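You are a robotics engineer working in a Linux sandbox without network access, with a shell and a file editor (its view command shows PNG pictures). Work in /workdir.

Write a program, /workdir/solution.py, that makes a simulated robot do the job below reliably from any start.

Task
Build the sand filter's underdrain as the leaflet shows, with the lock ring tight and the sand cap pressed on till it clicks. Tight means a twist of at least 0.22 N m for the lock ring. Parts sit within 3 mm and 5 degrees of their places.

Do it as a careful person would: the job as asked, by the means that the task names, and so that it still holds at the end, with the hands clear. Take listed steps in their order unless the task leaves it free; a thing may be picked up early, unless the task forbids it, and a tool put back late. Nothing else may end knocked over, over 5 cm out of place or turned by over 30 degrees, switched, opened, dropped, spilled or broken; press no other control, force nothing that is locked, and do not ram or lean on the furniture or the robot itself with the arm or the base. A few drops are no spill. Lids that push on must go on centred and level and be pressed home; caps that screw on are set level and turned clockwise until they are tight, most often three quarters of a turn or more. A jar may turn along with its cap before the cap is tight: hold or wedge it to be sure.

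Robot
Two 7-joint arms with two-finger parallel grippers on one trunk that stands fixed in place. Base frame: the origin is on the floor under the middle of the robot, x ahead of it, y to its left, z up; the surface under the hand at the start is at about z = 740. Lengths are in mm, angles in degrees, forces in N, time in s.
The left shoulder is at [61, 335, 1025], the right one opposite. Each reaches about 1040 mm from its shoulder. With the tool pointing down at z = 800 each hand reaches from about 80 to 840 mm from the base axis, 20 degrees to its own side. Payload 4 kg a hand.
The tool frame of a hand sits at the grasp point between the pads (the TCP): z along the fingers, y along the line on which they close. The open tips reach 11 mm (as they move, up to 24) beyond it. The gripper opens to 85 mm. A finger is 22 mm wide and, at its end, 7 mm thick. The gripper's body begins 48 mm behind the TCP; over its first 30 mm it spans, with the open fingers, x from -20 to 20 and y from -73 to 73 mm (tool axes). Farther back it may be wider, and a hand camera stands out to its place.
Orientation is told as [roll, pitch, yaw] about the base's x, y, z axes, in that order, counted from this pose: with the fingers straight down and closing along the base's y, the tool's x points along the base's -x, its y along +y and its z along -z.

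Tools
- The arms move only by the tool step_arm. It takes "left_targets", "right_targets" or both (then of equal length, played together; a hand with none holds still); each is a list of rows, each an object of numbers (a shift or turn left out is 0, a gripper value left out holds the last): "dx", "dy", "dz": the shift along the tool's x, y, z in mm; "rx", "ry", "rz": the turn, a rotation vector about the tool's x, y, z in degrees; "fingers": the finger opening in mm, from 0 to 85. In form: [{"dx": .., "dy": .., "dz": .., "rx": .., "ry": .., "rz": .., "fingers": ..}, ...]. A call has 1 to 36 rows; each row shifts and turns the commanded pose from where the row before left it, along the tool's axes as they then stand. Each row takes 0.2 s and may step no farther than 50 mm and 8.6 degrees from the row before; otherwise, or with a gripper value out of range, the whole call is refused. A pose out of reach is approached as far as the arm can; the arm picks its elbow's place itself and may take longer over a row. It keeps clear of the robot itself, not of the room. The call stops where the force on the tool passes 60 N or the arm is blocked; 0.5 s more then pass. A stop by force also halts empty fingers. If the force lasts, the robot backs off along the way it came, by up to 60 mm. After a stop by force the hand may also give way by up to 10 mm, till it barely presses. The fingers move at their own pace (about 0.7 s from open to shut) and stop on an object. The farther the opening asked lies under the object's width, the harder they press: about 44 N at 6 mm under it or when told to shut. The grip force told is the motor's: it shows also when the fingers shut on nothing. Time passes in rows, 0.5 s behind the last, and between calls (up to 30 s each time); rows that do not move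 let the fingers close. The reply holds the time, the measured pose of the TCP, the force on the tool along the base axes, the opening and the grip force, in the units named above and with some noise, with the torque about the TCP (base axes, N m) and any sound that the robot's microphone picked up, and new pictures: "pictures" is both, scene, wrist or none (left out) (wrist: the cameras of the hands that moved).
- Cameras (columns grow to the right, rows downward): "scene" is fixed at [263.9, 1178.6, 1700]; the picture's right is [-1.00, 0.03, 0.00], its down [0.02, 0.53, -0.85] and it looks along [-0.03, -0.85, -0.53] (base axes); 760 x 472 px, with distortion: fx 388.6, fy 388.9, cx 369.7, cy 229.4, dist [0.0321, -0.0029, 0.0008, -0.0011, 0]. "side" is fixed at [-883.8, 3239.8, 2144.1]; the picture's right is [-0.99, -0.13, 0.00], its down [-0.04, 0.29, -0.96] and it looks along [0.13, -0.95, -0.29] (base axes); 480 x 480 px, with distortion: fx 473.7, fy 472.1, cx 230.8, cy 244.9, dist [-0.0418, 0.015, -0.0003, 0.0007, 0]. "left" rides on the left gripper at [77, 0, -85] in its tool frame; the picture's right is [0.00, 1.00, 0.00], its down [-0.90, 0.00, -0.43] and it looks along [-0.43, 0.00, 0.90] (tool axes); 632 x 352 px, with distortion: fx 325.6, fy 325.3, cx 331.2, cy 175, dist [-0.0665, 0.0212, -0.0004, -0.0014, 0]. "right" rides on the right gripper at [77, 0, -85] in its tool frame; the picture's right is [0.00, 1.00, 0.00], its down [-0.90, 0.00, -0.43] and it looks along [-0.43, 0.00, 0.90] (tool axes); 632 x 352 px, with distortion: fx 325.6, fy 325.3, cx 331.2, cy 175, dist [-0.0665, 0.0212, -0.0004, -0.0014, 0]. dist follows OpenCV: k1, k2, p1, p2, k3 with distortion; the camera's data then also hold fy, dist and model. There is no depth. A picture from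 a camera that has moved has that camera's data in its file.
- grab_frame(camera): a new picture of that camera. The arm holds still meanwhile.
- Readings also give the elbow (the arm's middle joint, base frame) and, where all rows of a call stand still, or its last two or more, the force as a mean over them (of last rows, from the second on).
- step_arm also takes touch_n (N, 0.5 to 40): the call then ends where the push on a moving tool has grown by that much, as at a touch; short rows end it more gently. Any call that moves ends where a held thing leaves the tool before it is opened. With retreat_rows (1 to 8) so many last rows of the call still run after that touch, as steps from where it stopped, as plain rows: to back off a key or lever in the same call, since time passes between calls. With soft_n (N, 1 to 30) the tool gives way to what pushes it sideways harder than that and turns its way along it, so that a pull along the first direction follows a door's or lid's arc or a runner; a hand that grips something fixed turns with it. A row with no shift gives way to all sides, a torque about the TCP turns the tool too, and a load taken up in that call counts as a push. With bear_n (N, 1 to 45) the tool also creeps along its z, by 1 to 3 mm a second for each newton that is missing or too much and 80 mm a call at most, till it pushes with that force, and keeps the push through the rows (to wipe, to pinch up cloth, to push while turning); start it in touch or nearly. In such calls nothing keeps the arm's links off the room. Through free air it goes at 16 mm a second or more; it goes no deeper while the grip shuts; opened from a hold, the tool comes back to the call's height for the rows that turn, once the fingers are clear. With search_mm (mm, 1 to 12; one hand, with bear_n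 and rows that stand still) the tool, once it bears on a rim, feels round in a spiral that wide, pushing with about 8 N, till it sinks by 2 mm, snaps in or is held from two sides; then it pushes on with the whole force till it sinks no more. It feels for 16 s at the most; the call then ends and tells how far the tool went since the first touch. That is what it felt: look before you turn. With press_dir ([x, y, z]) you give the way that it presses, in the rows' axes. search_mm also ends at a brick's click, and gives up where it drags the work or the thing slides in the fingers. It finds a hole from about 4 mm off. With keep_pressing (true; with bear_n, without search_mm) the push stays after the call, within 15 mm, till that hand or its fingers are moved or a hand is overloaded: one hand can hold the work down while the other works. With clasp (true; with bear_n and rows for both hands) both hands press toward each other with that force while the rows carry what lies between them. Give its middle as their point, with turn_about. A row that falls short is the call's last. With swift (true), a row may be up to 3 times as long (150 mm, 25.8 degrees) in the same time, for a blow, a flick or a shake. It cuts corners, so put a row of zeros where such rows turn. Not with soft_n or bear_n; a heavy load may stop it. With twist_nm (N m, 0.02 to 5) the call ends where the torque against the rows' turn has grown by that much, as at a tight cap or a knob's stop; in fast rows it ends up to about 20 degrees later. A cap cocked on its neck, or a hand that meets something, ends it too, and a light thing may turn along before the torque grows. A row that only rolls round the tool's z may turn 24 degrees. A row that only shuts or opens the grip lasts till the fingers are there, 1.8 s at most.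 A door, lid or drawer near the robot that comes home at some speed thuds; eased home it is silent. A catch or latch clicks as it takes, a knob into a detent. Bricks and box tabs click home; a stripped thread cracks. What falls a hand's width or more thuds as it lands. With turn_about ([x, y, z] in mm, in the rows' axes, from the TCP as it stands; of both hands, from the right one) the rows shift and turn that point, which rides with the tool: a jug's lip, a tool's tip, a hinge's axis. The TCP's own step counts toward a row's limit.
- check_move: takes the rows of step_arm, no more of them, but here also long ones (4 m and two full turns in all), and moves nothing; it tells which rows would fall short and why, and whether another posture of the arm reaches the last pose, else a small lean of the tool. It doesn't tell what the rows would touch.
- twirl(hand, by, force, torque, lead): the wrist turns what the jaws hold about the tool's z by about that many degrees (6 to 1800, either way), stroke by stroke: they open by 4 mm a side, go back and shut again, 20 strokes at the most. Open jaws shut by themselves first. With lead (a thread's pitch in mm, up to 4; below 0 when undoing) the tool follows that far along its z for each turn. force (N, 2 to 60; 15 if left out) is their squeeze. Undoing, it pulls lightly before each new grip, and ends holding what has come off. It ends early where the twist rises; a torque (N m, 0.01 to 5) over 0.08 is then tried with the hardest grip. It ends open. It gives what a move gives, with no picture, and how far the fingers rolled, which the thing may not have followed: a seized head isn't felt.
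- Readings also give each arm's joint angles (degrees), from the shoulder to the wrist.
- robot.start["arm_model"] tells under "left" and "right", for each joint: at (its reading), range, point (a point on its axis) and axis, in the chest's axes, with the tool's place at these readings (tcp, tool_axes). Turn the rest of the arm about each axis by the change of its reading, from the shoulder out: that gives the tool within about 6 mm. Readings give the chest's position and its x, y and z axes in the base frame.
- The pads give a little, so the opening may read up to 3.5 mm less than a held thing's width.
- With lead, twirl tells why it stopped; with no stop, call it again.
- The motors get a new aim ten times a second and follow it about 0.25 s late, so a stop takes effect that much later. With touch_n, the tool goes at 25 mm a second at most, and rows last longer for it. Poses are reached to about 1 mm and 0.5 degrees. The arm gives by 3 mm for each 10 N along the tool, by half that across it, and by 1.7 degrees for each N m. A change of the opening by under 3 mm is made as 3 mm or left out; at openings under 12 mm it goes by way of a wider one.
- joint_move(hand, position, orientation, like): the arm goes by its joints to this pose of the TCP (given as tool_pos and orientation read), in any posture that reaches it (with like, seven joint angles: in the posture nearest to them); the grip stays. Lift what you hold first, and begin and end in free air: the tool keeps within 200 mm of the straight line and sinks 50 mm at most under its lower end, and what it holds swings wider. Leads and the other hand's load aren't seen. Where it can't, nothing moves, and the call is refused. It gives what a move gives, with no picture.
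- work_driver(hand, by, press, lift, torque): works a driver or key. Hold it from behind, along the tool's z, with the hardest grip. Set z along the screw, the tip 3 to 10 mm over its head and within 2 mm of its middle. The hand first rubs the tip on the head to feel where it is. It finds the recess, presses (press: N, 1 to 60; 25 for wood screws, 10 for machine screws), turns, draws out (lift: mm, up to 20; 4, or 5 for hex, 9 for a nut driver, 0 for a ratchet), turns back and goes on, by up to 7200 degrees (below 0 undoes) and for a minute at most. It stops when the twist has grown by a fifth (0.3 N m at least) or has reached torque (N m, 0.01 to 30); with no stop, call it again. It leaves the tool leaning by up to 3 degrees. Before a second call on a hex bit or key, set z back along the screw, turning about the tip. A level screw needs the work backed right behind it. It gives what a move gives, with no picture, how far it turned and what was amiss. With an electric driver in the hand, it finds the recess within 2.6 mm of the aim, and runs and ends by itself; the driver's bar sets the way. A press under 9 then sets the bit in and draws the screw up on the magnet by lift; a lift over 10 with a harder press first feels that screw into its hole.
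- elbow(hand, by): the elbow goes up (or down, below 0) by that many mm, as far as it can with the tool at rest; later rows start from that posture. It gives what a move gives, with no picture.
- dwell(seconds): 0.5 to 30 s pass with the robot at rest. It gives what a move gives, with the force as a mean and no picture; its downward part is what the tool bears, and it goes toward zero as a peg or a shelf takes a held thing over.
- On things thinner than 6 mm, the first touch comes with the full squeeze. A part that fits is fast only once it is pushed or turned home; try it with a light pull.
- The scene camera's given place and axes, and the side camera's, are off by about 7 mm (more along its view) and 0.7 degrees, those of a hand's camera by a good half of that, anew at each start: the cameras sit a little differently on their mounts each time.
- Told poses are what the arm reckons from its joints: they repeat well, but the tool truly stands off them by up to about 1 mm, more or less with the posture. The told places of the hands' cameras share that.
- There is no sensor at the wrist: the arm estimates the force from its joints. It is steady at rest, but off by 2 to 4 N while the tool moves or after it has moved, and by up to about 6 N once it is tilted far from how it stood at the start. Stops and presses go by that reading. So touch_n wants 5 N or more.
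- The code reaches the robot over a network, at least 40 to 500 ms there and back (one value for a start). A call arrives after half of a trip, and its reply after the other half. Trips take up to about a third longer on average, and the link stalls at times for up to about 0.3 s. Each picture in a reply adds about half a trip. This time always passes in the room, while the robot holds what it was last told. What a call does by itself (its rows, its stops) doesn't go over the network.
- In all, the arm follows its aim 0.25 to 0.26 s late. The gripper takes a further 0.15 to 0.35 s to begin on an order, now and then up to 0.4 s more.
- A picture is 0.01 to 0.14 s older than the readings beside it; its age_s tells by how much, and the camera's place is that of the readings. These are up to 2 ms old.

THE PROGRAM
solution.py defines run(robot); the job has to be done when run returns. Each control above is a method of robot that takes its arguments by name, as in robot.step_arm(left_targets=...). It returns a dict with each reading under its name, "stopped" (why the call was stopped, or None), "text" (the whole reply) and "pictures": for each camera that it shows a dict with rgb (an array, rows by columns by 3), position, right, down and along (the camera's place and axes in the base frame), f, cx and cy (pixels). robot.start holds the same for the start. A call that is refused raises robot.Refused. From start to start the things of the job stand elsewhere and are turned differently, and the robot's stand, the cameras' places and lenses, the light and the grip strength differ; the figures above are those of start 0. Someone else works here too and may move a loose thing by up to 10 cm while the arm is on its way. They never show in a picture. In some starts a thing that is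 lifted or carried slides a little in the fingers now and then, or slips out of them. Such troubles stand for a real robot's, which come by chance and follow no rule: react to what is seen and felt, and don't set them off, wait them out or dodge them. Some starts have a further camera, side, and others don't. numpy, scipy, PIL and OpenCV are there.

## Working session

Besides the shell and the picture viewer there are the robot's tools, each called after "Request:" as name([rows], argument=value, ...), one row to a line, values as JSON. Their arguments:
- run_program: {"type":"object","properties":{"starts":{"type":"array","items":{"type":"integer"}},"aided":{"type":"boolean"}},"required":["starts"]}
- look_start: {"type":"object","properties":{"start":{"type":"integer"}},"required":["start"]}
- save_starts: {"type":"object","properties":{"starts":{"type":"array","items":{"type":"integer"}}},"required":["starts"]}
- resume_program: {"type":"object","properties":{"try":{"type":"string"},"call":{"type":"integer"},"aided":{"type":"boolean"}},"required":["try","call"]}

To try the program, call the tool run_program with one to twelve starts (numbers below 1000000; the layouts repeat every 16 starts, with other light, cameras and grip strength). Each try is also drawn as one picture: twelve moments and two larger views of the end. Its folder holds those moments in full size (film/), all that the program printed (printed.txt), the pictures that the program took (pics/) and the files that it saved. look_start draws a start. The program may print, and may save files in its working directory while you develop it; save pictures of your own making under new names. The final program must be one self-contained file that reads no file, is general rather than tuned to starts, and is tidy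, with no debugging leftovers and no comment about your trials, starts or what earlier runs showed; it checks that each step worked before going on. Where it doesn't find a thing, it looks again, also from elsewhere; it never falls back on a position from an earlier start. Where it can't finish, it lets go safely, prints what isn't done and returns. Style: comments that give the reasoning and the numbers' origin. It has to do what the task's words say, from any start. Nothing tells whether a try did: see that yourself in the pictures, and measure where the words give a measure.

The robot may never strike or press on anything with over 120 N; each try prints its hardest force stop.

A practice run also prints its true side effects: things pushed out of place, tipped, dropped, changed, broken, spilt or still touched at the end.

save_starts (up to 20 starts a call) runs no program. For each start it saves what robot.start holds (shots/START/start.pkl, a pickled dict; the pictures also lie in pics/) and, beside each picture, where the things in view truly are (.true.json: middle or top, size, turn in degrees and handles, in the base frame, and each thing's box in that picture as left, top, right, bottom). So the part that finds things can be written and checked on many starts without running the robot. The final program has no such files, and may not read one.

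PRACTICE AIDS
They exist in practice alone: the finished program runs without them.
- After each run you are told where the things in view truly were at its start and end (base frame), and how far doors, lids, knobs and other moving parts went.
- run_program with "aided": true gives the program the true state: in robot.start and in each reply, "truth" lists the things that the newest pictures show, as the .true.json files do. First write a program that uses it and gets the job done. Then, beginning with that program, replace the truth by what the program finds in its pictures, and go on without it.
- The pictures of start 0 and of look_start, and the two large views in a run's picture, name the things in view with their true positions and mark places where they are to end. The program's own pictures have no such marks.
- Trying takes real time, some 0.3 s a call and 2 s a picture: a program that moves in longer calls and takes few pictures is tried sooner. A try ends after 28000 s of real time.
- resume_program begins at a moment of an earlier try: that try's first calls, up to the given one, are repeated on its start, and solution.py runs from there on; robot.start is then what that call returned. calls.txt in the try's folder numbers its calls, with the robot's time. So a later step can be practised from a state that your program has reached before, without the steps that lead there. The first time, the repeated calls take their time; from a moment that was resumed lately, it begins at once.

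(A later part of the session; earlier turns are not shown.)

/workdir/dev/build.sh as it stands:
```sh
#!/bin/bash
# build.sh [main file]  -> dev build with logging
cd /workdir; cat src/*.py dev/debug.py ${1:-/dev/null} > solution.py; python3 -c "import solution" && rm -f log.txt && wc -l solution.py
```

```bash
cd /workdir && sed -n 331,650p src/80_job.py; cat dev/debug.py
```

```text
            if kind is SEAL:
                return self.hook_seal(arm, top)
            drift = np.zeros(3)
            for aside in (0, 0, 1, -1):         # the play is under 1 mm, and the arm drifts by as much on its way down
                arm.settle(top @ pose(X * aside - drift + Z * 5) @ inverse(arm.grip))
                self.lower(arm, thing.pose[2, 3] - rest + 5)
                log('   lowered', carry(inverse(top), thing.pose[:3, 3]), 'height', thing.pose[2, 3] - self.world.table, 'seat', kind.seat, arm.force) #D
                if thing.pose[2, 3] < rest + 4:     # a held part's height is known to about 2.5 mm
                    return None
                drift = np.clip(drift + (carry(inverse(top), thing.pose[:3, 3]) - X * aside) * (0.7, 0.7, 0), -1, 1)
            self.expect(arm.nudge(Z * (top[2, 3] + 15 - thing.pose[2, 3]), step=10))
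        raise Setback("the %s doesn't go on" % kind.name)

    def seat_of(self, kind, height=None):
        """Where a part rests when it is put on: on the hub's axis, or on the pipe's if it rides on that."""
        post = self.built(PIPE) if kind in (BASKET, SHIELD, CAP) else self.built(HUB)
        height = height or (THREAD if kind is LOCK else kind.seat)
        return post.pose @ pose(Z * (self.world.table + height - post.pose[2, 3]))

    @staticmethod
    def on_seat(at, seat):
        """One picture gives the height to about 2 mm and the tilt to 3 degrees; the limits are twice that and more."""
        return norm(at[:3, 3] - seat[:3, 3]) < 5.5 and angle_between(at[:3, 2], seat[:3, 2]) < 8

    def confirm(self, arm, thing, height=None):
        """See that a part which has been let go sits level and centred on its seat; in doubt, from three sides."""
        kind, step = thing.kind, np.copysign(70, arm.twist(arm.tool))
        thing.pose = self.seat_of(kind, height)
        for spin in (0, step, step):
            if spin:
                self.travel(arm, arm.within_reach(pose(thing.middle, turn(Z * spin)) @ pose(-thing.middle) @ arm.aim))
            picture, others = arm.look(), self.world.others(thing)
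            starts = thing.pose, slide(picture, kind, thing.pose, evidence(picture, kind), 5)[1]
            fit = max((refine([picture], kind, start, FREE, others=others) for start in starts), key=lambda f: f.support)
            log('   seated', fit.support, fit.share, fit.pose[:3, 3] - thing.pose[:3, 3], angle_between(fit.pose[:3, 2], thing.axis)) #D
            truth(thing.kind.name, 'filter hub') #D
            # Half of the pipe's outline lies against the white laterals, and the shield's is green on teal.
            if fit.support > {PIPE: 0.5, SHIELD: 0.62}.get(kind, 0.7) and self.on_seat(fit.pose, thing.pose):
                thing.built_in = True
                return
        thing.built_in, thing.doubt = False, 30.0
        raise Setback("the %s isn't on its seat" % kind.name)

    def add_part(self, thing):
        kind, seat = thing.kind, self.seat_of(thing.kind)
        if self.on_seat(thing.pose, seat):
            thing.pose, thing.built_in = seat, True
            return None
        if kind is SEAL and norm((thing.middle - seat[:3, 3])[:2]) < 5:     # it hangs on the spigot
            arm = self.use(self.working)
        else:
            grasp = thing.ready(self.world.table) and self.best_grasp(thing, usual_grasps, max_lean=90 if kind is PIPE else 0)
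            if not grasp:                       # a leaning grasp only fetches it to where it can be taken upright
                return self.relocate([thing])
            arm = self.pick(thing, grasp)
            arm.sounds.clear()                  # the cap's click may come as soon as it is put on
            self.thread_on(arm)
            if kind is LOCK:                    # a third of a turn, so that it stays level when it is let go
                arm.nudge(-Z * 1.5)
                arm.roll(120, lead=LEAD, twist_nm=0.4)
            self.let_go(arm)
        if kind is SEAL:
            thing.pose = self.seat_of(SEAL)
            self.press_seal(arm)
        return self.confirm(arm, thing, THREAD - LEAD / 3 if kind is LOCK else None)

    def wedge(self, arm):
        """Stand the other hand's shut fingers between two laterals, leaning clear of this hand as it rolls."""
        world, hub, helper = self.world, self.world.one(HUB), self.other(arm)
        things = world.obstacles()
        hand = box_cloud(hand_boxes(LOCK.width + 10), 30)
        swept = np.vstack([carry(arm.tool @ pose(rotation=turn(Z * a)), hand) for a in range(0, 360, 20)])
        best = np.inf, None
        for between in np.arange(22.5, 360, 45):
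            out = hub.pose[:3, :3] @ level(between)
            side = angle_between(out, level(heading(helper.shoulder - hub.middle)) + helper.sign * Y)
            for lean in (30, 40) if side < 90 else ():
                for yaw in range(0, 360, 20):
                    axes = turn(np.cross(Z, out) * lean) @ tool_axes(yaw)
                    tool = pose(hub.pose[:3, 3] + out * WEDGE + Z * 11 - axes[:, 2] * tip_reach(0), axes)
                    way = (tool, backed(tool, 30), backed(tool, 60))
                    if all(helper.reaches(p, 5) and abs(helper.twist(p)) < 150 for p in way):
                        gap = min(headroom(helper, tool, 0), clearance(helper, tool, 0, swept) - 10,
                                  *(clearance(helper, p, 0, things) for p in way))
                        if gap > 4:
                            best = min(best, (side / 10 + lean / 10 - min(gap, 14), tool), key=lambda b: b[0])
        if best[1] is None:
            raise Setback("there is no room to hold the hub")
        log('WEDGE', best[0], best[1][:3, 3] - hub.pose[:3, 3], to_rpy(best[1][:3, :3]), helper.twist(best[1])) #D
        self.travel(helper, backed(best[1], 60), fingers=0)
        self.expect(helper.go(best[1], 15, touch_n=8))
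        helper.rest()
        return helper

    def screw_stroke(self, arm, ring, feel):
        """Grip the ring and turn it as far as the wrist goes, or till it is tight. Returns the greatest twist felt."""
        def screw(angle, **options):
            start = arm.tool
            stop = arm.roll(angle, lead=LEAD, **options)
            ring.pose = shifted(ring.pose, -Z * LEAD / 360 * (wrap(heading((inverse(start) @ arm.tool)[:3, 0]) - angle / 2) + angle / 2))
            return stop

        def to_go():
            return (ring.pose[2, 3] - self.world.table - LOCK.seat) / LEAD * 360

        arm.set_fingers(LOCK.width - 11)
        if arm.opening < LOCK.width - 6:
            raise Setback("the fingers didn't close on the lock ring")
        zero = feel()                           # the reading creeps by up to 0.1 N m, so it is counted from here
        arm.nudge(-Z * 1.5)                     # about 3 N, to keep the thread in touch
        if to_go() > 35:
            screw(min(to_go() - 25, arm.room_to_roll(1)), twist_nm=0.6)
            if feel() - zero < TIGHT:
                zero = feel()
            elif to_go() > 360:
                raise Setback("the lock ring binds before it is down")
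        log('   stroke', to_go(), arm.room_to_roll(1), zero, arm.tool[:3, 3], arm.reply['stopped']) #D
        # Once the star is held, each degree adds up to 0.26 N m, and a stop by torque would come too late.
        twists = [feel() - zero]
        while to_go() < 35 and arm.room_to_roll(1) > 5 and twists[-1] < TIGHT:
            self.expect(screw(1 if twists[-1] > 0.08 else 2 if to_go() > -90 else 4))
            twists.append(feel() - zero)
            log('   twist', to_go(), twists[-1], arm.reply[arm.side + '_torque'][2]) #D
            if max(twists[:-8], default=0) > max(0.15, *twists[-8:]):      # it grows no more: the pads slip
                break
        return max(twists)

    def tighten(self):
        """Screw the lock ring down in strokes while the other hand holds the star back and feels the twist."""
        hub, ring, arm = self.built(HUB), self.built(LOCK), self.use(self.working)

        def over_ring(yaw):
            return pose(ring.pose[:3, 3] + Z * (LOCK.tips + tip_reach(LOCK.width)), tool_axes(yaw))

        yaw = min(range(0, 360, 10), key=lambda a: abs(arm.twist(over_ring(a)) + 140))
        self.travel(arm, viewpoint(over_ring(yaw)), fingers=LOCK.width + 12)
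        picture = arm.look()
        self.find_hub([picture])
        self.find_laterals([picture])
        self.come_down(arm, over_ring(yaw))
        helper = self.wedge(arm)
        lever, twist = carry(helper.tool, Z * 18) - hub.pose[:3, 3], 0.0

        def feel():
            """A resting arm's force reading is steady, unlike the torque reading of the turning one."""
            return np.cross(arm.reply[helper.side + "_force"], lever)[2] / 1000

        for stroke in range(9):                 # four or five strokes make the three turns
            twist = max(twist, self.screw_stroke(arm, ring, feel))
            if twist >= (TIGHT if stroke < 6 else JUST_TIGHT):
                print("The lock ring holds a twist of %.2f N m." % twist)
                return self.release_ring(arm, ring)
            arm.set_fingers(LOCK.width + 11)
            self.expect(arm.go(pose((*arm.tool[:2, 3], max(over_ring(0)[2, 3], arm.tool[2, 3] - 3)), tool_axes(lean_and_yaw(arm.tool[:3, :3])[1]))))
            self.expect(arm.roll(-arm.room_to_roll(-1)))
        raise Setback("the lock ring doesn't get tight")

    def release_ring(self, arm, ring):
        helper = self.other(arm)
        self.expect(arm.roll(-4))               # takes the load off the other hand
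        self.expect(helper.go(backed(helper.aim, 70)))
        self.park(helper)
        # The laterals have 6 degrees of play and trail when the hub turns. Turned on till all
        # of them trail, and then back by just over half of that play, they point straight out.
        arm.roll(14, 3)
        arm.roll(-4.7, 1)
        shift = np.append(arm.tool[:2, 3] - ring.pose[:2, 3], 0)
        for thing in self.world.things:
            if thing.built_in:
                thing.pose = shifted(thing.pose, shift)
        arm.hold(ring, ring.pose)
        self.let_go(arm)
        ring.pose = self.seat_of(LOCK, LOCK.seat)
        picture = arm.look()
        self.find_hub([picture])
        self.find_laterals([picture])
        self.tight = True
        truth('lateral', 'filter hub', 'lock') #D

    def press_cap(self):
        """Press on the cap's top with the shut fingers, harder and harder, till it is heard to click."""
        arm, cap = self.use(self.working), self.built(CAP)
        tool = pose(carry(cap.pose, Z * CAP.length) + Z * tip_reach(0), tool_axes(lean_and_yaw(arm.aim[:3, :3])[1]))
        self.travel(arm, backed(tool, 12), fingers=0)
        arm.settle(backed(tool, 8), 0.6)
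        if self.lower(arm, 16) > 13:
            raise Setback("the fingers didn't meet the cap")
        for push in (15, 25, 35, 45):
            if not self.heard_click():
                arm.follow([arm.aim] * 8, bear_n=push)
                log('   press', push, arm.tool[2, 3] - tip_reach(0) - self.world.table, arm.force, arm.sounds) #D
        if not self.heard_click():
            arm.nudge(-Z * 16, step=2)          # the arm gives 3 mm for each 10 N: up to about 53 N
        self.clicked = self.heard_click()
        self.expect(arm.go(viewpoint(arm.aim)))
        self.confirm(arm, cap)
        if not self.clicked:
            raise Setback("the cap didn't click")

    def heard_click(self):
        return any(re.search("snap|click", sound) for sound in self.working.sounds)

    def straighten(self, lateral):
        """Straddle a lateral near its end and shut the fingers to just over its width, in line with its notch."""
        slot, points = self.off_slot(lateral)[0], self.world.obstacles(but=[lateral])
        tips = carry(slot, Z * 22) - Z * 7
        for arm in sorted(self.arms, key=lambda a: a is not self.working):
            for pitch in (0, 10, 20):           # the camera points outward, and the hand may lean away from the basket
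                axes = tool_axes(heading(slot[:3, 2]) + 180, pitch)
                tool = pose(tips - axes[:, 2] * tip_reach(LATERAL.width), axes)
                way = (tool, backed(tool, 25), backed(tool, 50))
                if all(arm.reaches(p) and abs(arm.twist(p)) < 160 and clearance(arm, p, 50, points) > 8 for p in way):
                    self.travel(self.use(arm), backed(tool, 50), fingers=50)
                    self.come_down(arm, tool)
                    arm.set_fingers(LATERAL.width + 1.5)
                    arm.set_fingers(LATERAL.width + 14)
                    return self.expect(arm.go(backed(tool, 50), 15))
        raise Setback("the fingers can't get at a crooked lateral")

    def inspect(self):
        """Look at the finished work from three sides, and set crooked laterals straight."""
        arm, hub, pictures = self.use(self.working), self.built(HUB), []
        for twist in sorted((-120, 0, 120), key=lambda t: t * np.copysign(1, -arm.twist(arm.tool))):
            yaw = heading(hub.middle - arm.shoulder) + 180 - twist
            self.travel(arm, arm.within_reach(pose(hub.pose[:3, 3] + Z * 280 + level(yaw) * -45, tool_axes(yaw))), fingers=85)
            pictures.append(arm.look())
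        self.find_hub(pictures)
        seen = self.find_laterals(pictures)
        truth('lateral', 'filter hub', 'lock', 'cover', 'seal', 'pipe', 'basket', 'shield', 'cap') #D
        crooked = [t for t in seen if abs(self.off_slot(t)[2]) > SKEW]
        for lateral in crooked:
            self.straighten(lateral)
        if len(seen) < 8:
            raise Setback("only %d laterals are seen in their places" % len(seen))
        self.straight = not crooked

    def next_step(self):
        if not self.prepared:
            return self.prepare()
        if self.world.missing():
            return self.search()
        if self.site is None:
            return self.choose_site()
        due = min(self.loose(), key=lambda t: PARTS.index(t.kind), default=None)
        fallen = [t for t in self.loose() if not t.ready(self.world.table) and (t is not due or t.kind in (HUB, LATERAL))]
        if fallen:
            return self.relocate(fallen)
        if self.loose(HUB):
            return self.place_hub()
        if self.loose(LATERAL):
            return self.add_lateral()
        if self.built(LOCK) and not self.tight:
            return self.tighten()
        if due:
            return self.add_part(due)
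        if not self.clicked:
            return self.press_cap()
        return self.inspect()

    def recover(self):
        """After a setback: both hands clear, and what is still held set down on a free spot."""
        for arm in sorted(self.arms, key=lambda a: a is self.working):
            self.withdraw(arm)
            if arm is not self.working:
                self.park(arm)
            elif arm.held is not None:
                self.set_down(arm, self.free_spot(arm))
            else:
                self.look(arm)

    def left_to_do(self):
        todo = ["build in: " + t.kind.name for t in self.loose()] + ["find: " + kind.name for kind in self.world.missing()]
        checks = ((self.tight, "tighten the lock ring"), (self.clicked, "press the cap on"), (self.straight, "check the laterals"))
        return todo + [text for done, text in checks if not done]

    @staticmethod
    def attempt(step, *arguments):
        """Whether a step went through. Whatever stops it, the hands still have to be cleared afterwards."""
        try:
            step(*arguments)
        except Exception as why:
            print("Setback:", why)
            log('SETBACK', why if isinstance(why, Setback) else __import__('traceback').format_exc()) #D
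            return False
        return True

    def build(self):
        """Take step after step, until the job is done or gets no further."""
        shortest, idle, well = np.inf, 0, True
        while self.left_to_do() and idle < PATIENCE:
            well = (well or self.attempt(self.recover)) and self.attempt(self.next_step)
            left = len(self.left_to_do())
            shortest, idle = min(left, shortest), 0 if left < shortest else idle + 1
            mark(self) #D
        if not well:
            self.attempt(self.recover)

    def give_up(self, arm):
        """Lower what a hand still holds onto whatever is under it, and let go."""
        arm.nudge(-Z * (arm.held.cloud[:, 2].min() - self.world.table), touch_n=7)
        self.let_go(arm)

    def finish(self):
        """Leave the hands empty and clear of the work."""
        for arm in sorted(self.arms, key=lambda a: a is self.working):
            if arm.held is not None:
                self.attempt(self.give_up, arm)
            self.attempt(self.park, arm)


def run(robot):
    job = Job(robot)
    job.build()
    job.finish()
    todo = job.left_to_do()
    print("Not done: " + "; ".join(todo) if todo else "The underdrain is built.")
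# ---- dev only: logging
import pickle as _pk, time as _tm
np.set_printoptions(precision=2,suppress=True,linewidth=170)
_N=[0]; _JOB=[None]
_LOG=open('log.txt','w',buffering=1) if __name__!='solution' or True else None
def log(*a): print('[%.0f]'%max(x.reply['clock'] for x in _JOB[0].arms) if _JOB[0] else '',*[round(float(v),2) if isinstance(v,(float,np.floating)) else v for v in a],file=_LOG)
_look=Arm.look
def _look2(self):
    p=_look(self); _N[0]+=1; p.n=_N[0]
    w=_JOB[0].world
    d={k:v for k,v in p.data.items() if k!='rgb'}
    cv2.imwrite('p%03d.png'%p.n,np.asarray(p.data['rgb'])[:,:,::-1])
    _pk.dump(dict(data=d,tool=p.tool,opening=self.opening,mount=None if self.mount is GIVEN_MOUNT else self.mount,table=w.table,border=w.border,side=self.side,
        things=[(t.kind.name,t.pose,t.built_in,t.doubt,t is self.held) for t in w.things]),open('p%03d.pkl'%p.n,'wb'))
    log('  pic',p.n,self.side,self.tool[:3,3])
    return p
Arm.look=_look2
_follow=Arm.follow
def _follow2(self,poses,fingers=None,**o):
    r=_follow(self,poses,fingers,**o)
    known=('left','right','chest','clock','stopped in')
    extra=[l for l in self.reply['text'].split('\n') if not l.startswith(known) or 'short' in l]
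    if r and 'changed by as much' not in r: extra.append(r)
    if extra: log('   follow',self.side,o,self.tool[:3,3],'F',self.force,'open',self.opening,' | '.join(extra)[:330])
    return r
Arm.follow=_follow2
_call=Arm.call
def _call2(self,c,**a):
    r=_call(self,c,**a)
    log('   call',c,a,self.tool[:3,3],self.joints,'F',self.force,' | '.join(l for l in r['text'].split('\n') if not l.startswith(('left','right','chest','clock')))[:500]); return r
Arm.call=_call2
_init=Job.__init__
_C=[0]
class _Count:
    def __init__(s,r): s.r=r
    def __getattr__(s,k):
        v=getattr(s.r,k)
        if k in('start','Refused'): return v
        def f(*a,**b):
            _C[0]+=1; return v(*a,**b)
        return f
def _init2(self,robot): _init(self,_Count(robot)); _JOB[0]=self
Job.__init__=_init2
def dump_world(w):
    for t in w.things: log('    ',t.kind.name,t.middle,'tilt',angle_between(t.axis,Z),'yaw',heading(t.axis if t.kind is LATERAL else t.pose[:3,0]),'doubt',t.doubt)
def save_state(job,name):
    w=job.world; extra={k:v for k,v in job.__dict__.items() if k not in ('robot','arms','left','right','world','working','misses')}
    _pk.dump(dict(table=w.table,border=w.border,things=[(t.kind.name,{k:v for k,v in t.__dict__.items() if k!='kind'}) for t in w.things],
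      extra=extra,working=job.working and job.working.side,n=_N[0],arms=[(a.mount,getattr(a,'table',740),a.aim,(a.grip,a.bias),w.things.index(a.held) if a.held else None) for a in job.arms]),open(name+'.state','wb'))
    log('STATE',name,'calls',_C[0])
def load_state(job,s):
    K={k.name:k for k in PARTS+(HOLDER,LEAFLET)}; w=job.world; w.table,w.border=s['table'],s['border']; w.things=[]
    for n,d in s['things']: t=Thing(K[n],None); t.__dict__.update(d); w.things.append(t)
    for a,(m,t,aim,g,h) in zip(job.arms,s['arms']): a.mount,a.table,a.aim,(a.grip,a.bias),a.held=m,t,aim,g if isinstance(g,tuple) else (g,np.eye(4)),None if h is None else w.things[h]
    job.prepared=True
    for a in job.arms: a.pinched=a.opening
    job.__dict__.update(s['extra']); job.working=s['working'] and getattr(job,s['working']); _N[0]=s['n']
_TRUTH=[None]
class _Count:
    def __init__(s,r): s.r=r
    def __getattr__(s,k):
        v=getattr(s.r,k)
        if k in('start','Refused'): return v
        def f(*a,**b):
            _C[0]+=1; r=v(*a,**b)
            if r.get('truth'): _TRUTH[0]=r['truth']
            return r
        return f
def truth(*names):
    t=_TRUTH[0]
    if isinstance(t,dict): t=t.get('things',t)
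    for x in t or ():
        if any(n in x['name'] for n in names): log('      TRUE',{k:v for k,v in x.items() if k not in('box','boxes')})
def txt(r): return ' | '.join(l for l in r['text'].split('\n') if not l.startswith(('chest','clock','left','right')))

_M=[0]
def mark(job):
    _M[0]+=1; save_state(job,'s%02d'%_M[0])
_run=run
def run(robot):
    import traceback
    try: _run(robot)
    except Exception: print(traceback.format_exc()[-1200:]); log(traceback.format_exc())
_prepare=Job.prepare
def _prepare2(self): _prepare(self); dump_world(self.world); save_state(self,'s00')
Job.prepare=_prepare2
PATIENCE=7
```

```bash
cd /workdir && cat dev/lg.sh dev/check.py dev/lib.py; grep -n -E "SETBACK|slipped|PICK|RELOCATE|locate|SITE|DRAG" runs/030_start11/log.txt | cut -c1-200
```

```text
#!/bin/bash
# lg.sh NNN [width] : a run's log, shortened
cat /workdir/runs/$1*/log.txt | grep -v "settle" | sed "s/'size': [^]]*], //; s/'name': //; s/np.float64//g; s/array//g; s/the commanded pose is now the measured one//" | cut -c1-${2:-200}
"check.py NNN : true end poses (aided logs) and near misses"
import sys,glob,re,ast,numpy as np
Z={'hub cover':771,'sealing ring':781.8,'lock ring':794,'standpipe':861.4,'diffuser basket':905,'diffuser shield':927,'sand cap':949}
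for d in sorted(glob.glob('/workdir/runs/%s*'%sys.argv[1])):
    L=open(d+'/log.txt').read().split('\n'); print('==',d.split('/')[-1])
    T=[(l.split(']')[0],ast.literal_eval(l[l.index('{'):])) for l in L if ' TRUE {' in l]
    if T:
        last=[x for t,x in T if t==T[-1][0]]; hub=[x for x in last if x['name']=='filter hub']
        if hub:
            h=np.array(hub[0]['centre']); y=hub[0]['yaw']; o=[]
            for x in last:
                c=np.array(x['centre'])
                if x['name']=='slotted lateral':
                    sk=(x['yaw']-y+22.5)%45-22.5; a=np.radians(x['yaw']-sk); o.append('%.1f/%+.0f'%(np.linalg.norm(c-[h[0]+84*np.cos(a),h[1]+84*np.sin(a),754]),sk))
                elif x['name'] in Z: o.append('%s %.1f t%d'%(x['name'].split()[-1][:6],np.linalg.norm(c-[h[0],h[1],Z[x['name']]]),x['tilt']))
            print('  ',' | '.join(o))
    for l in L:
        l=re.sub(r'np.float64|array','',l)
        m=re.search(r'lowered.*height ([-\d.]+) seat ([\d.]+)',l)
        if m and float(m[1])>(55 if m[2]=='46' else float(m[2]))+4: print(l[:150])
        m=re.search(r'(seated|at grasp|free|pipe|refit [a-z\' ]+?) (\d\.\d+) \d',l)
        if m and float(m[2])<(0.72 if 'hub' not in m[1] else .6): print(l[:170])
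        m=re.search(r'refit.*moved \[\s*([-\d.]+)\s+([-\d.]+)',l)
        if m and np.hypot(float(m[1]),float(m[2]))>2.5: print(l[:150])
        m=re.search(r'pressed seal ([\d.]+)',l)
        if m and float(m[1])<27: print(l[:100])
        m=re.search(r' down \[\s*([-\d.]+)',l)
        if m and ' set down' not in l and float(m[1])<-1.8: print(l[:100])
        if re.search('SETBACK|DRAG|located|Traceback|Error| follow .*(short|thud|crack|left the)|mid stopped',l): print(l[:200])
    print('   relocations',sum('RELOCATE' in l for l in L),' last twists',[l.split()[3] for l in L if re.search(r'\]    twist ',l)][-6:], 'grip',[l.split()[3] for l in L if ' closed ' in l][:1])
import pickle,json,glob,time,sys,os
for _f in sorted(glob.glob('/workdir/src/*.py')): exec(compile(open(_f).read(),_f,'exec'))
np.set_printoptions(precision=2,suppress=True,linewidth=160)
PAL=np.array([(255,255,255),(200,150,170),(30,30,30),(0,0,255),(0,140,255),(0,230,230),(0,200,0),(255,60,0),(120,110,50),(90,0,90)],np.uint8)
def load(f): return pickle.load(open(f,'rb'))
def start_pic(s,h):
    st=load(f'/workdir/shots/{s}/start.pkl')
    return Picture(st['pictures'][h],pose(st[h+'_tool_pos'],from_rpy(*st[h+'_orientation'])),st[h+'_opening'],GIVEN_MOUNT)
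def overlay(p,items,sc=1,cls=False):
    im=PAL[p.classes] if cls else np.ascontiguousarray(p.data['rgb'][:,:,::-1])
    im=cv2.resize(im,None,fx=sc,fy=sc,interpolation=cv2.INTER_CUBIC)
    for k,at in items:
        e=p.edges(k,at,2)
        for q,o in zip(p.project(e.points),e.offset): cv2.circle(im,tuple(np.round((q+.5)*sc-.5).astype(int).tolist()),0 if sc<2 else 1,(0,255,255) if abs(o)<1 else (255,0,255),-1)
    return im
def grid(ims,cols,f='/tmp/a.png'):
    ims=list(ims)
    while len(ims)%cols: ims.append(ims[0]*0)
    cv2.imwrite(f,np.vstack([np.hstack(ims[i:i+cols]) for i in range(0,len(ims),cols)]))
def log(*a): pass
def truth(*a): pass
KINDS={k.name:k for k in PARTS+(HOLDER,LEAFLET)}
def rpic(run,n,mount=None):
    "picture n of a run, and the World as it stood before it"
    f='/workdir/runs/%s/p%03d'%(run,n); d=load(f+'.pkl'); data=dict(d['data'],rgb=cv2.imread(f+'.png')[:,:,::-1].copy())
    p=Picture(data,d['tool'],d['opening'],mount if mount is not None else GIVEN_MOUNT if d['mount'] is None else d['mount']); p.side=d['side']; p.n=n; p.opening=d['opening']; p.mount=d['mount']
    w=World(); w.table,w.border=d['table'],d['border']; w.held=None
    for n_,at,b,dd,h in d['things']:
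        t=Thing(KINDS[n_],at); t.built_in,t.doubt=b,dd; w.things.append(t)
        if h: w.held=t
    return p,w
def zoom(p,kind,at,sc=5,others=(),g=0.7,pad=8,centre=None,half=None,dots=True):
    px=p.project(carry(at,kind.mesh.points)); lo=px.min(0)-pad; hi=px.max(0)+pad
    if half: c=p.project(carry(at,[kind.middle if centre is None else centre]))[0]; lo,hi=c-half,c+half
    lo=np.floor(lo).astype(int); sz=(np.array([2*half]*2) if half else np.ceil(hi).astype(int)-lo)
    im=np.ascontiguousarray(p.data['rgb'][:,:,::-1]); im=cut(im,lo,sz[::-1]); im=(255*(im/255.)**g).astype(np.uint8)
    im=cv2.resize(im,None,fx=sc,fy=sc,interpolation=cv2.INTER_CUBIC)
    e=p.edges(kind,at,2,others)
    if dots:
        for q,o,w_,c in zip(p.project(e.points),e.offset,e.weight,e.contour): cv2.circle(im,tuple(np.round((q-lo+.5)*sc-.5).astype(int).tolist()),1,((0,255,255) if c else (0,255,0)) if abs(o)<1 and w_>.3 else (255,0,255),-1)
    return im
43:[139] SITE 2.18 [500.     0.   740.55] 30.0 [120, 76, 27, -26, -76, -120, -160, 161]
45:[139] PICK slotted lateral [469.65  59.86 754.55] right cost 6.94 rpy [  0.  -0. -89.] twist -47.12
50:[158] RELOCATE
57:[179] PICK filter hub [438.59 276.6  771.56] left cost 6.12 rpy [  0.  -0. 165.] twist 6.19
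67:[202] PICK slotted lateral [ 445.48 -109.48  753.56] left cost 0.77 rpy [ 0. -0. 92.] twist 38.43
85:[232] PICK slotted lateral [608.28 -27.27 754.55] right cost 8.19 rpy [  0.  -0. -41.] twist -109.68
101:[263] PICK slotted lateral [575.69  78.21 754.55] right cost 7.04 rpy [ 0. -0. -0.] twist -141.09
117:[287] PICK slotted lateral [460.17 179.76 754.55] right cost 4.23 rpy [ 0. -0.  0.] twist -128.32
134:[318] PICK slotted lateral [615.61 187.63 753.56] left cost 6.95 rpy [  0.  -0. 118.] twist 47.58
150:[342] PICK slotted lateral [628.54 370.68 753.56] left cost 1.72 rpy [  0.  -0. -90.] twist -86.23
165:[370] PICK slotted lateral [724.6  395.29 753.56] left cost 1.77 rpy [ 0. -0. 97.] twist 88.26
181:[396] PICK slotted lateral [444.14 420.67 753.56] left cost 4.7 rpy [  0.  -0. -37.] twist -130.46
197:[435] PICK hub cover [ 837.96 -269.05  747.3 ] right cost 38.26 rpy [   0.   16. -165.] twist -12.97
202:[447] RELOCATE
205:[450] SETBACK right hand: stopped in row 6 (right hand): the held thing left the tool; the commanded pose is now the measured one
208:[452] PICK hub cover [ 801.61 -271.44  747.3 ] right cost 16.11 rpy [  0.   8. 180.] twist 5.43
214:[464] RELOCATE
221:[475] PICK hub cover [ 579.06 -261.26  747.3 ] right cost 0.76 rpy [  0.  -0. 150.] twist 38.1
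240:[501] PICK sealing ring [ 642.54 -429.61  744.3 ] right cost 0.15 rpy [  0.  -0. 180.] twist -7.34
266:[549]    locate pipe holder [] [np.float64(0.88)]
267:[549]    located [ 679.95 -334.86  753.55] tilt 0.0 yaw 0.0 low 0.0
269:[549] PICK lock ring [ 618.55 -156.94  748.55] right cost 1.48 rpy [   0.   -0. -165.] twist 2.67
337:[688] PICK standpipe [ 684.96 -221.08  828.05] right cost 0.09 rpy [   0.   -0. -165.] twist -4.66
354:[714] PICK diffuser basket [ 463.44 -238.28  756.55] right cost 0.03 rpy [   0.   -0. -165.] twist -1.52
371:[740] PICK diffuser shield [ 813.02 -383.78  746.55] right cost 16.08 rpy [  0.   8. 180.] twist -4.03
377:[754] RELOCATE
384:[763] PICK diffuser shield [ 740.69 -420.37  746.55] right cost 0.14 rpy [  0.  -0. 180.] twist -7.11
400:[786] PICK sand cap [ 468.46 -436.08  751.95] right cost 0.02 rpy [  0.  -0. 165.] twist 1.18
```

```bash
cd /workdir && sed -n 195,270p runs/030_start11/log.txt | cut -c1-220; cat runs/030_start11/printed.txt
```

```text
[430]    seated 0.84 0.99 [ 0.   -0.25  0.08] 0.55
[430] STATE s12 calls 204
[435] PICK hub cover [ 837.96 -269.05  747.3 ] right cost 38.26 rpy [   0.   16. -165.] twist -12.97
[439]   pic 63 right [ 800.2 -278.7  829.9]
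[444]   pic 64 right [ 837.  -268.6  769.4]
[444]    at grasp 0.92 0.86 shift [ 0.01  0.01 -0.07] [ 0.   -0.56  0.18] in tool [-7.66  0.63 27.82] q [-0.7, 71.5, -14.2, 37.0, 12.0, 56.7, 7.8]
[446]    closed 50.8 29.1 [ 0.3  1.2 -1.1]
[447] RELOCATE
[447]    spot [ 580.   -260.    740.55] pitch 16.0 of 16.0 spin 0 gap 35
[450]    follow right {} [ 769.2 -269.6  994.1] F [ 3.  -0.1 -1.9] open 40.5 heard: thud | stopped in row 6 (right hand): the held thing left the tool; the commanded pose is now the measured one
[450] SETBACK right hand: stopped in row 6 (right hand): the held thing left the tool; the commanded pose is now the measured one
[450] STATE s13 calls 212
[452]   pic 65 right [ 769.3 -269.6  994.2]
[452] PICK hub cover [ 801.61 -271.44  747.3 ] right cost 16.11 rpy [  0.   8. 180.] twist 5.43
[455]   pic 66 right [ 774.9 -271.4  835. ]
[461]      settle [ 0.21 -0.   -0.43]
[461]   pic 67 right [ 804.4 -271.8  769.8]
[461]    at grasp 0.86 0.87 shift [-0.2   0.1   0.04] [ 0.02 -0.86 -0.  ] in tool [-6.87 -0.04 28.57] q [2.8, 72.1, -7.9, 32.9, 9.0, 67.3, -7.7]
[463]    closed 51.9 30.9 [ 2.  -1.7 -1.6]
[464] RELOCATE
[464]    spot [ 580.   -260.    740.55] pitch 8.0 of 8.0 spin -30 gap 35
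[468]   pic 68 right [ 581.8 -262.1  794.2]
[468]    grip [-6.55  0.   28.12] free 0.87 0.75 [ 0.18 -0.02 -0.09] [ 0.03  0.09 -0.  ] 51.9
[472]    set down 25.0 [ 579.45 -261.    740.57] wanted [ 580.   -260.    740.55] tilt 0.31
[475]   pic 69 right [ 555.4 -247.7  835.9]
[475] STATE s14 calls 228
[475] PICK hub cover [ 579.06 -261.26  747.3 ] right cost 0.76 rpy [  0.  -0. 150.] twist 38.1
[478]   pic 70 right [ 562.  -250.6  837.7]
[482]   pic 71 right [ 579.3 -260.6  768.1]
[482]    at grasp 0.74 0.87 shift [0.09 0.2  0.2 ] [ 0.02 -0.58 -0.  ] in tool [-0.04  0.12 27.55] q [5.3, 47.7, -3.7, 89.7, 4.1, 42.7, -40.6]
[484]    closed 51.9 30.6 [ 1.2  0.8 -1. ]
[489]   pic 72 right [440.9  -0.4 854.3]
[489]    grip [-0.11  0.   27.95] free 0.78 0.75 [ 0.43 -0.01 -0.76] [ 0.02 -0.04  0.  ] 51.9
[489]    refit filter hub 0.62 0.58 [501.7   -0.89 740.55] moved [-0.24  0.27  0.  ] -0.43
[489]    refit spigot's mouth 1.0 1.0 [502.    -0.98 740.55] moved [ 0.3  -0.09  0.  ] -0.0
[491]      settle [-0.72  0.32  0.14]
[492]      settle [-0.22 -0.78  0.44]
[493]      settle [ 0.38  0.52 -0.26]
[494]      settle [ 0.08  0.42 -0.16]
[498]    lowered [  0.04  -0.28 -38.94] height 25.06 seat 24.3 [ 2.6  0.6 -0.1]
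[501]   pic 73 right [481.4  -1.1 863. ]
[501]    seated 0.92 0.82 [-0.16 -0.34  0.64] 0.48
[501]       TRUE {'name': 'filter hub', 'centre': [502.0, -1.0, 772.0], 'size': [90.0, 90.0, 64.0], 'yaw': 75.0, 'tilt': 0, 'foot_top_z': [740.0, 804.0]}
[501]       TRUE {'name': 'hub cover', 'centre': [501.0, -1.0, 771.0], 'size': [89.0, 89.0, 14.0], 'yaw': 178.0, 'tilt': 0, 'foot_top_z': [764.0, 778.0]}
[501] STATE s15 calls 244
[501] PICK sealing ring [ 642.54 -429.61  744.3 ] right cost 0.15 rpy [  0.  -0. 180.] twist -7.34
[505]   pic 74 right [ 623.7 -410.3  836.3]
[510]      settle [-0.05 -0.11 -0.16]
[510]   pic 75 right [ 643.4 -410.5  766.8]
[510]    at grasp 0.91 0.77 shift [-0.28  0.06  0.44] [-0.01 -0.81 -0.  ] in tool [-0.25 19.21 26.25] q [-13.2, 54.9, -10.2, 73.8, 10.6, 52.1, 1.0]
[513]    closed 9.9 30.6 [ 2.8  0.4 -1.1]
[518]   pic 76 right [461.7 -20.6 853.4]
[518]    grip [-0.25 19.1  26.25] free 0.95 0.58 [-0.24  0.45  0.23] [-0.01 -0.35 -0.  ] 9.9
[518]    refit hub cover 0.89 0.81 [501.64  -0.05 764.85] moved [-0.36  0.93  0.  ] -0.0
[518]    refit spigot's mouth 0.92 1.0 [501.86  -0.64 740.55] moved [ 0.22 -0.6   0.  ] -0.0
[519]      settle [-1.04  0.24 -0.57]
[520]      settle [-0.84  0.04 -0.07]
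[521]      settle [ 0.26 -0.06 -0.57]
[530]   pic 77 right [501.9  -0.3 838.1]
[530]    refit hub cover 0.83 0.44 [503.16  -1.38 764.85] moved [ 1.31 -0.73  0.  ] -0.0
[530]    refit spigot's mouth 0.88 1.0 [503.76  -1.76 740.55] moved [ 0.6  -0.38  0.  ] -0.0
[532]      settle [ 0.06 -0.06 -0.22]
[534]    pressed seal 30.2 of 30.5 [ 1.6 -0.2 -0.1]
[537]   pic 78 right [491.  -17.6 898. ]
[537]    seated 0.97 0.85 [-0.81 -0.05  0.01] 2.44
[537]       TRUE {'name': 'filter hub', 'centre': [504.0, -2.0, 772.0], 'size': [90.0, 90.0, 64.0], 'yaw': 76.0, 'tilt': 0, 'foot_top_z': [740.0, 804.0]}
[537]       TRUE {'name': 'sealing ring', 'centre': [503.0, -2.0, 782.0], 'size': [50.0, 50.0, 8.0], 'yaw': -85.0, 'tilt': 0, 'foot_top_z': [778.0, 786.0]}
[537] STATE s16 calls 268
[540]   pic 79 right [ 656.9 -270.6 1029.2]
[545]   pic 80 right [ 697.5 -334.5 1030.5]
[549]   pic 81 right [ 656.6 -399.7 1030.3]
[549]    locate pipe holder [] [np.float64(0.88)]
[549]    located [ 679.95 -334.86  753.55] tilt 0.0 yaw 0.0 low 0.0
[549] STATE s17 calls 274
[549] PICK lock ring [ 618.55 -156.94  748.55] right cost 1.48 rpy [   0.   -0. -165.] twist 2.67
[555]   pic 82 right [ 599.2 -162.2  832.7]
Setback: right hand: stopped in row 6 (right hand): the held thing left the tool; the commanded pose is now the measured one
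The hub cover slipped out of the fingers.
The lock ring holds a twist of 0.36 N m.
The underdrain is built.
```

```bash
cd /workdir && export OMP_NUM_THREADS=1 OPENBLAS_NUM_THREADS=1 && dev/build.sh
```

```text
2278 solution.py
```

Request:
run_program(starts=[12,13,14,15], aided=true)

```text
start 12: the program ran to its end; ended at 785 s after 404 calls; force stops 0; side effects: none; picture: runs/031_start12/film.png
truly, at the start (base frame, mm): filter hub middle [620.0, -73.0, 772.0], turned 155.0 degrees; slotted lateral middle [447.0, 447.0, 754.0], turned -175.0 degrees; slotted lateral middle [437.0, 105.0, 754.0], turned 130.0 degrees; slotted lateral middle [574.0, 183.0, 754.0], turned -168.0 degrees; slotted lateral middle [435.0, 247.0, 754.0], turned -16.0 degrees; slotted lateral middle [423.0, 362.0, 754.0], turned -53.0 degrees; slotted lateral middle [307.0, 242.0, 754.0], turned 113.0 degrees; slotted lateral middle [644.0, 65.0, 754.0], turned 35.0 degrees; hub cover middle [406.0, -124.0, 747.0], turned 177.0 degrees; sealing ring middle [401.0, -454.0, 744.0], turned 136.0 degrees; standpipe middle [477.0, -354.0, 827.0], turned -144.0 degrees; diffuser basket middle [632.0, -245.0, 756.0], turned -111.0 degrees; lock ring middle [393.0, -245.0, 748.0], turned 102.0 degrees; sand cap middle [523.0, -122.0, 751.0], turned 2.0 degrees; pipe holder middle [580.0, -385.0, 753.0], turned -90.0 degrees; leaflet middle [823.0, -73.0, 873.0], turned -94.0 degrees
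truly, at the end (base frame, mm): filter hub middle [530.0, 41.0, 772.0], turned 147.0 degrees; slotted lateral middle [448.0, 24.0, 754.0], turned -168.0 degrees; slotted lateral middle [513.0, 123.0, 754.0], turned 102.0 degrees; slotted lateral middle [460.0, 87.0, 754.0], turned 147.0 degrees; slotted lateral middle [547.0, -41.0, 754.0], turned -78.0 degrees; slotted lateral middle [484.0, -29.0, 754.0], turned -123.0 degrees; slotted lateral middle [600.0, -5.0, 754.0], turned -33.0 degrees; slotted lateral middle [612.0, 58.0, 754.0], turned 12.0 degrees; hub cover middle [531.0, 41.0, 771.0], turned 163.0 degrees; standpipe middle [531.0, 41.0, 861.0], turned -104.0 degrees; diffuser basket middle [530.0, 41.0, 905.0], turned -86.0 degrees; diffuser shield middle [531.0, 41.0, 927.0], turned 124.0 degrees; lock ring middle [530.0, 41.0, 794.0], turned -123.0 degrees; sand cap middle [531.0, 41.0, 949.0], turned 12.0 degrees; pipe holder middle [580.0, -385.0, 753.0], turned -90.0 degrees
The lock ring holds a twist of 0.36 N m.
The underdrain is built.

start 13: the program ran to its end; ended at 786 s after 410 calls; force stops 0; side effects: none; picture: runs/031_start13/film.png
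truly, at the start (base frame, mm): filter hub middle [386.0, -210.0, 772.0], turned -43.0 degrees; slotted lateral middle [516.0, 116.0, 754.0], turned 133.0 degrees; slotted lateral middle [560.0, 410.0, 754.0], turned -169.0 degrees; slotted lateral middle [443.0, 265.0, 754.0], turned -90.0 degrees; slotted lateral middle [550.0, 280.0, 754.0], turned 158.0 degrees; slotted lateral middle [388.0, 557.0, 754.0], turned -59.0 degrees; slotted lateral middle [381.0, 316.0, 754.0], turned 98.0 degrees; slotted lateral middle [346.0, 170.0, 754.0], turned -95.0 degrees; slotted lateral middle [640.0, 311.0, 754.0], turned 95.0 degrees; hub cover middle [365.0, -38.0, 747.0], turned -10.0 degrees; sealing ring middle [732.0, -306.0, 744.0], turned 55.0 degrees; standpipe middle [517.0, -98.0, 827.0], turned -82.0 degrees; diffuser basket middle [626.0, 77.0, 756.0], turned 108.0 degrees; diffuser shield middle [495.0, 6.0, 746.0], turned -150.0 degrees; lock ring middle [488.0, -448.0, 748.0], turned 46.0 degrees; sand cap middle [378.0, -310.0, 751.0], turned 2.0 degrees
truly, at the end (base frame, mm): filter hub middle [404.0, 161.0, 772.0], turned -74.0 degrees; slotted lateral middle [331.0, 202.0, 754.0], turned 151.0 degrees; slotted lateral middle [323.0, 138.0, 754.0], turned -163.0 degrees; slotted lateral middle [363.0, 88.0, 754.0], turned -118.0 degrees; slotted lateral middle [382.0, 242.0, 754.0], turned 106.0 degrees; slotted lateral middle [427.0, 80.0, 754.0], turned -74.0 degrees; slotted lateral middle [446.0, 234.0, 754.0], turned 60.0 degrees; slotted lateral middle [477.0, 119.0, 754.0], turned -30.0 degrees; slotted lateral middle [485.0, 183.0, 754.0], turned 15.0 degrees; hub cover middle [404.0, 162.0, 771.0], turned -8.0 degrees; standpipe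 middle [404.0, 161.0, 861.0], turned -53.0 degrees; diffuser basket middle [403.0, 161.0, 905.0], turned 128.0 degrees; diffuser shield middle [404.0, 161.0, 927.0], turned -130.0 degrees; lock ring middle [404.0, 161.0, 794.0], turned -136.0 degrees; sand cap middle [404.0, 161.0, 949.0], turned 52.0 degrees
The lock ring holds a twist of 0.34 N m.
The underdrain is built.

start 14: the program ran to its end; ended at 710 s after 417 calls; force stops 0; side effects: none; picture: runs/031_start14/film.png
truly, at the start (base frame, mm): filter hub middle [433.0, -149.0, 772.0], turned -87.0 degrees; slotted lateral middle [482.0, 328.0, 754.0], turned -158.0 degrees; slotted lateral middle [494.0, 66.0, 754.0], turned -157.0 degrees; slotted lateral middle [732.0, 143.0, 754.0], turned -100.0 degrees; slotted lateral middle [602.0, 460.0, 754.0], turned -79.0 degrees; slotted lateral middle [700.0, 270.0, 754.0], turned 179.0 degrees; slotted lateral middle [477.0, 483.0, 754.0], turned 59.0 degrees; slotted lateral middle [811.0, 322.0, 754.0], turned 81.0 degrees; slotted lateral middle [650.0, 144.0, 754.0], turned 115.0 degrees; hub cover middle [430.0, -335.0, 747.0], turned -108.0 degrees; sealing ring middle [477.0, -49.0, 744.0], turned 177.0 degrees; standpipe middle [629.0, -380.0, 827.0], turned -19.0 degrees; diffuser basket middle [649.0, -15.0, 756.0], turned -56.0 degrees; diffuser shield middle [738.0, -193.0, 746.0], turned -89.0 degrees; lock ring middle [640.0, -157.0, 748.0], turned -87.0 degrees; sand cap middle [570.0, -25.0, 751.0], turned -135.0 degrees
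truly, at the end (base frame, mm): filter hub middle [493.0, 126.0, 772.0], turned -117.0 degrees; slotted lateral middle [413.0, 100.0, 754.0], turned -161.0 degrees; slotted lateral middle [531.0, 201.0, 754.0], turned 64.0 degrees; slotted lateral middle [519.0, 46.0, 754.0], turned -72.0 degrees; slotted lateral middle [455.0, 51.0, 754.0], turned -117.0 degrees; slotted lateral middle [418.0, 164.0, 754.0], turned 154.0 degrees; slotted lateral middle [573.0, 152.0, 754.0], turned 18.0 degrees; slotted lateral middle [568.0, 88.0, 754.0], turned -27.0 degrees; slotted lateral middle [466.0, 206.0, 754.0], turned 109.0 degrees; hub cover middle [493.0, 126.0, 771.0], turned -80.0 degrees; sealing ring middle [494.0, 127.0, 782.0], turned 170.0 degrees; standpipe middle [493.0, 126.0, 861.0], turned 31.0 degrees; diffuser basket middle [494.0, 127.0, 905.0], turned -35.0 degrees; diffuser shield middle [493.0, 127.0, 927.0], turned -54.0 degrees; lock ring middle [493.0, 126.0, 794.0], turned 47.0 degrees; sand cap middle [493.0, 126.0, 949.0], turned -121.0 degrees
The lock ring holds a twist of 0.35 N m.
The underdrain is built.

start 15: the program ran to its end; ended at 765 s after 444 calls; force stops 0; side effects: none; picture: runs/031_start15/film.png
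truly, at the start (base frame, mm): filter hub middle [603.0, 66.0, 772.0], turned -35.0 degrees; slotted lateral middle [348.0, -111.0, 754.0], turned 79.0 degrees; slotted lateral middle [410.0, -20.0, 754.0], turned 90.0 degrees; slotted lateral middle [526.0, 204.0, 754.0], turned 114.0 degrees; slotted lateral middle [821.0, 174.0, 754.0], turned 22.0 degrees; slotted lateral middle [411.0, 226.0, 754.0], turned -88.0 degrees; slotted lateral middle [439.0, 394.0, 754.0], turned -36.0 degrees; slotted lateral middle [383.0, 111.0, 754.0], turned -155.0 degrees; slotted lateral middle [466.0, -8.0, 754.0], turned 105.0 degrees; hub cover middle [516.0, -283.0, 747.0], turned 144.0 degrees; sealing ring middle [562.0, -63.0, 744.0], turned -131.0 degrees; standpipe middle [499.0, -408.0, 827.0], turned -138.0 degrees; diffuser basket middle [697.0, -122.0, 756.0], turned 84.0 degrees; diffuser shield middle [375.0, -326.0, 746.0], turned 58.0 degrees; lock ring middle [502.0, -493.0, 748.0], turned -149.0 degrees; sand cap middle [425.0, -410.0, 751.0], turned 133.0 degrees
truly, at the end (base frame, mm): filter hub middle [572.0, 3.0, 772.0], turned -82.0 degrees; slotted lateral middle [622.0, 70.0, 754.0], turned 53.0 degrees; slotted lateral middle [655.0, 15.0, 754.0], turned 8.0 degrees; slotted lateral middle [639.0, -48.0, 754.0], turned -36.0 degrees; slotted lateral middle [489.0, -10.0, 754.0], turned -171.0 degrees; slotted lateral middle [522.0, -65.0, 754.0], turned -126.0 degrees; slotted lateral middle [584.0, -81.0, 754.0], turned -81.0 degrees; slotted lateral middle [504.0, 53.0, 754.0], turned 144.0 degrees; slotted lateral middle [560.0, 86.0, 754.0], turned 98.0 degrees; hub cover middle [571.0, 3.0, 771.0], turned 150.0 degrees; sealing ring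 middle [571.0, 3.0, 782.0], turned -139.0 degrees; standpipe middle [572.0, 3.0, 861.0], turned -93.0 degrees; diffuser basket middle [572.0, 3.0, 905.0], turned 100.0 degrees; lock ring middle [572.0, 3.0, 794.0], turned 35.0 degrees
Setback: left hand: stopped in row 10 (left hand): the held thing left the tool; the commanded pose is now the measured one
The slotted lateral slipped out of the fingers.
The lock ring holds a twist of 0.38 N m.
The underdrain is built.
```

```bash
cd /workdir && export OMP_NUM_THREADS=1 && python3 dev/check.py 031
```

```text
== 031_start12
   0.5/+0 | 0.5/+0 | 0.5/+0 | 0.5/+0 | 0.5/+0 | 0.5/+0 | 0.5/+0 | 0.5/+0 | cover 1.0 t0 | standp 1.1 t0 | basket 0.0 t0 | shield 1.0 t0 | ring 0.0 t0 | cap 1.0 t0
[167]    at grasp 0.69 0.82 shift [-0.23 -0.21  0.56] [-0.03  0.27  0.  ] in tool [-0.16 -0.11 58.72] q [8.8, 60.6, -37.1, 64.1, 35.5, 65.8, -15.5]
[173]    grip [-0.32 -0.   59.22] free 0.67 0.72 [-0.01  0.09 -0.21] [ 0.06 -0.02 -0.02] 33.3
[492]    pressed seal 9.8 of 30.5 [-0.5  0.   1.6]
   relocations 0  last twists ['0.16', '0.19', '0.21', '0.27', '0.3', '0.36'] grip ['27.0']
== 031_start13
   0.5/+0 | 0.3/+1 | 0.5/+1 | 1.2/+0 | 0.3/+0 | 1.4/-1 | 1.4/-1 | 1.2/-1 | cover 1.0 t0 | ring 0.2 t0 | standp 0.4 t0 | basket 1.0 t0 | shield 0.0 t0 | ring 0.0 t0 | cap 0.0 t0
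   relocations 1  last twists ['0.24', '0.18', '0.22', '0.24', '0.28', '0.34'] grip ['29.6']
== 031_start14
   0.1/+1 | 0.2/+1 | 0.1/+0 | 0.2/+0 | 0.2/+1 | 0.1/+0 | 0.2/+0 | 1.0/+1 | cover 0.0 t0 | ring 1.4 t0 | standp 0.4 t0 | basket 1.4 t0 | shield 1.0 t0 | ring 0.0 t0 | cap 0.0 t0
[420]    lowered [-0.81  0.59 -2.16] height 61.84 seat 24.3 [ 0.1  0.2 -1.1]
   relocations 2  last twists ['0.11', '0.16', '0.19', '0.25', '0.3', '0.35'] grip ['36.2']
== 031_start15
   0.6/+0 | 0.4/+0 | 0.5/+1 | 1.3/+1 | 1.1/+1 | 0.9/+1 | 1.1/+1 | 0.4/+0 | cover 1.0 t0 | ring 1.0 t0 | standp 0.4 t0 | basket 0.0 t0 | shield 1.0 t0 | ring 0.0 t0 | cap 0.0 t0
[215]    located [340.09  15.12 754.01] tilt 90.0 yaw 89.76 low 0.0
[413]    follow left {} [645.5 120.6 865.7] F [-0.2  0.3 -0.5] open 13.2 stopped in row 10 (left hand): the held thing left the tool; the commanded pose is now the measured one
[413] SETBACK left hand: stopped in row 10 (left hand): the held thing left the tool; the commanded pose is now the measured one
   relocations 2  last twists ['0.15', '0.18', '0.24', '0.28', '0.32', '0.38'] grip ['44.6']
```

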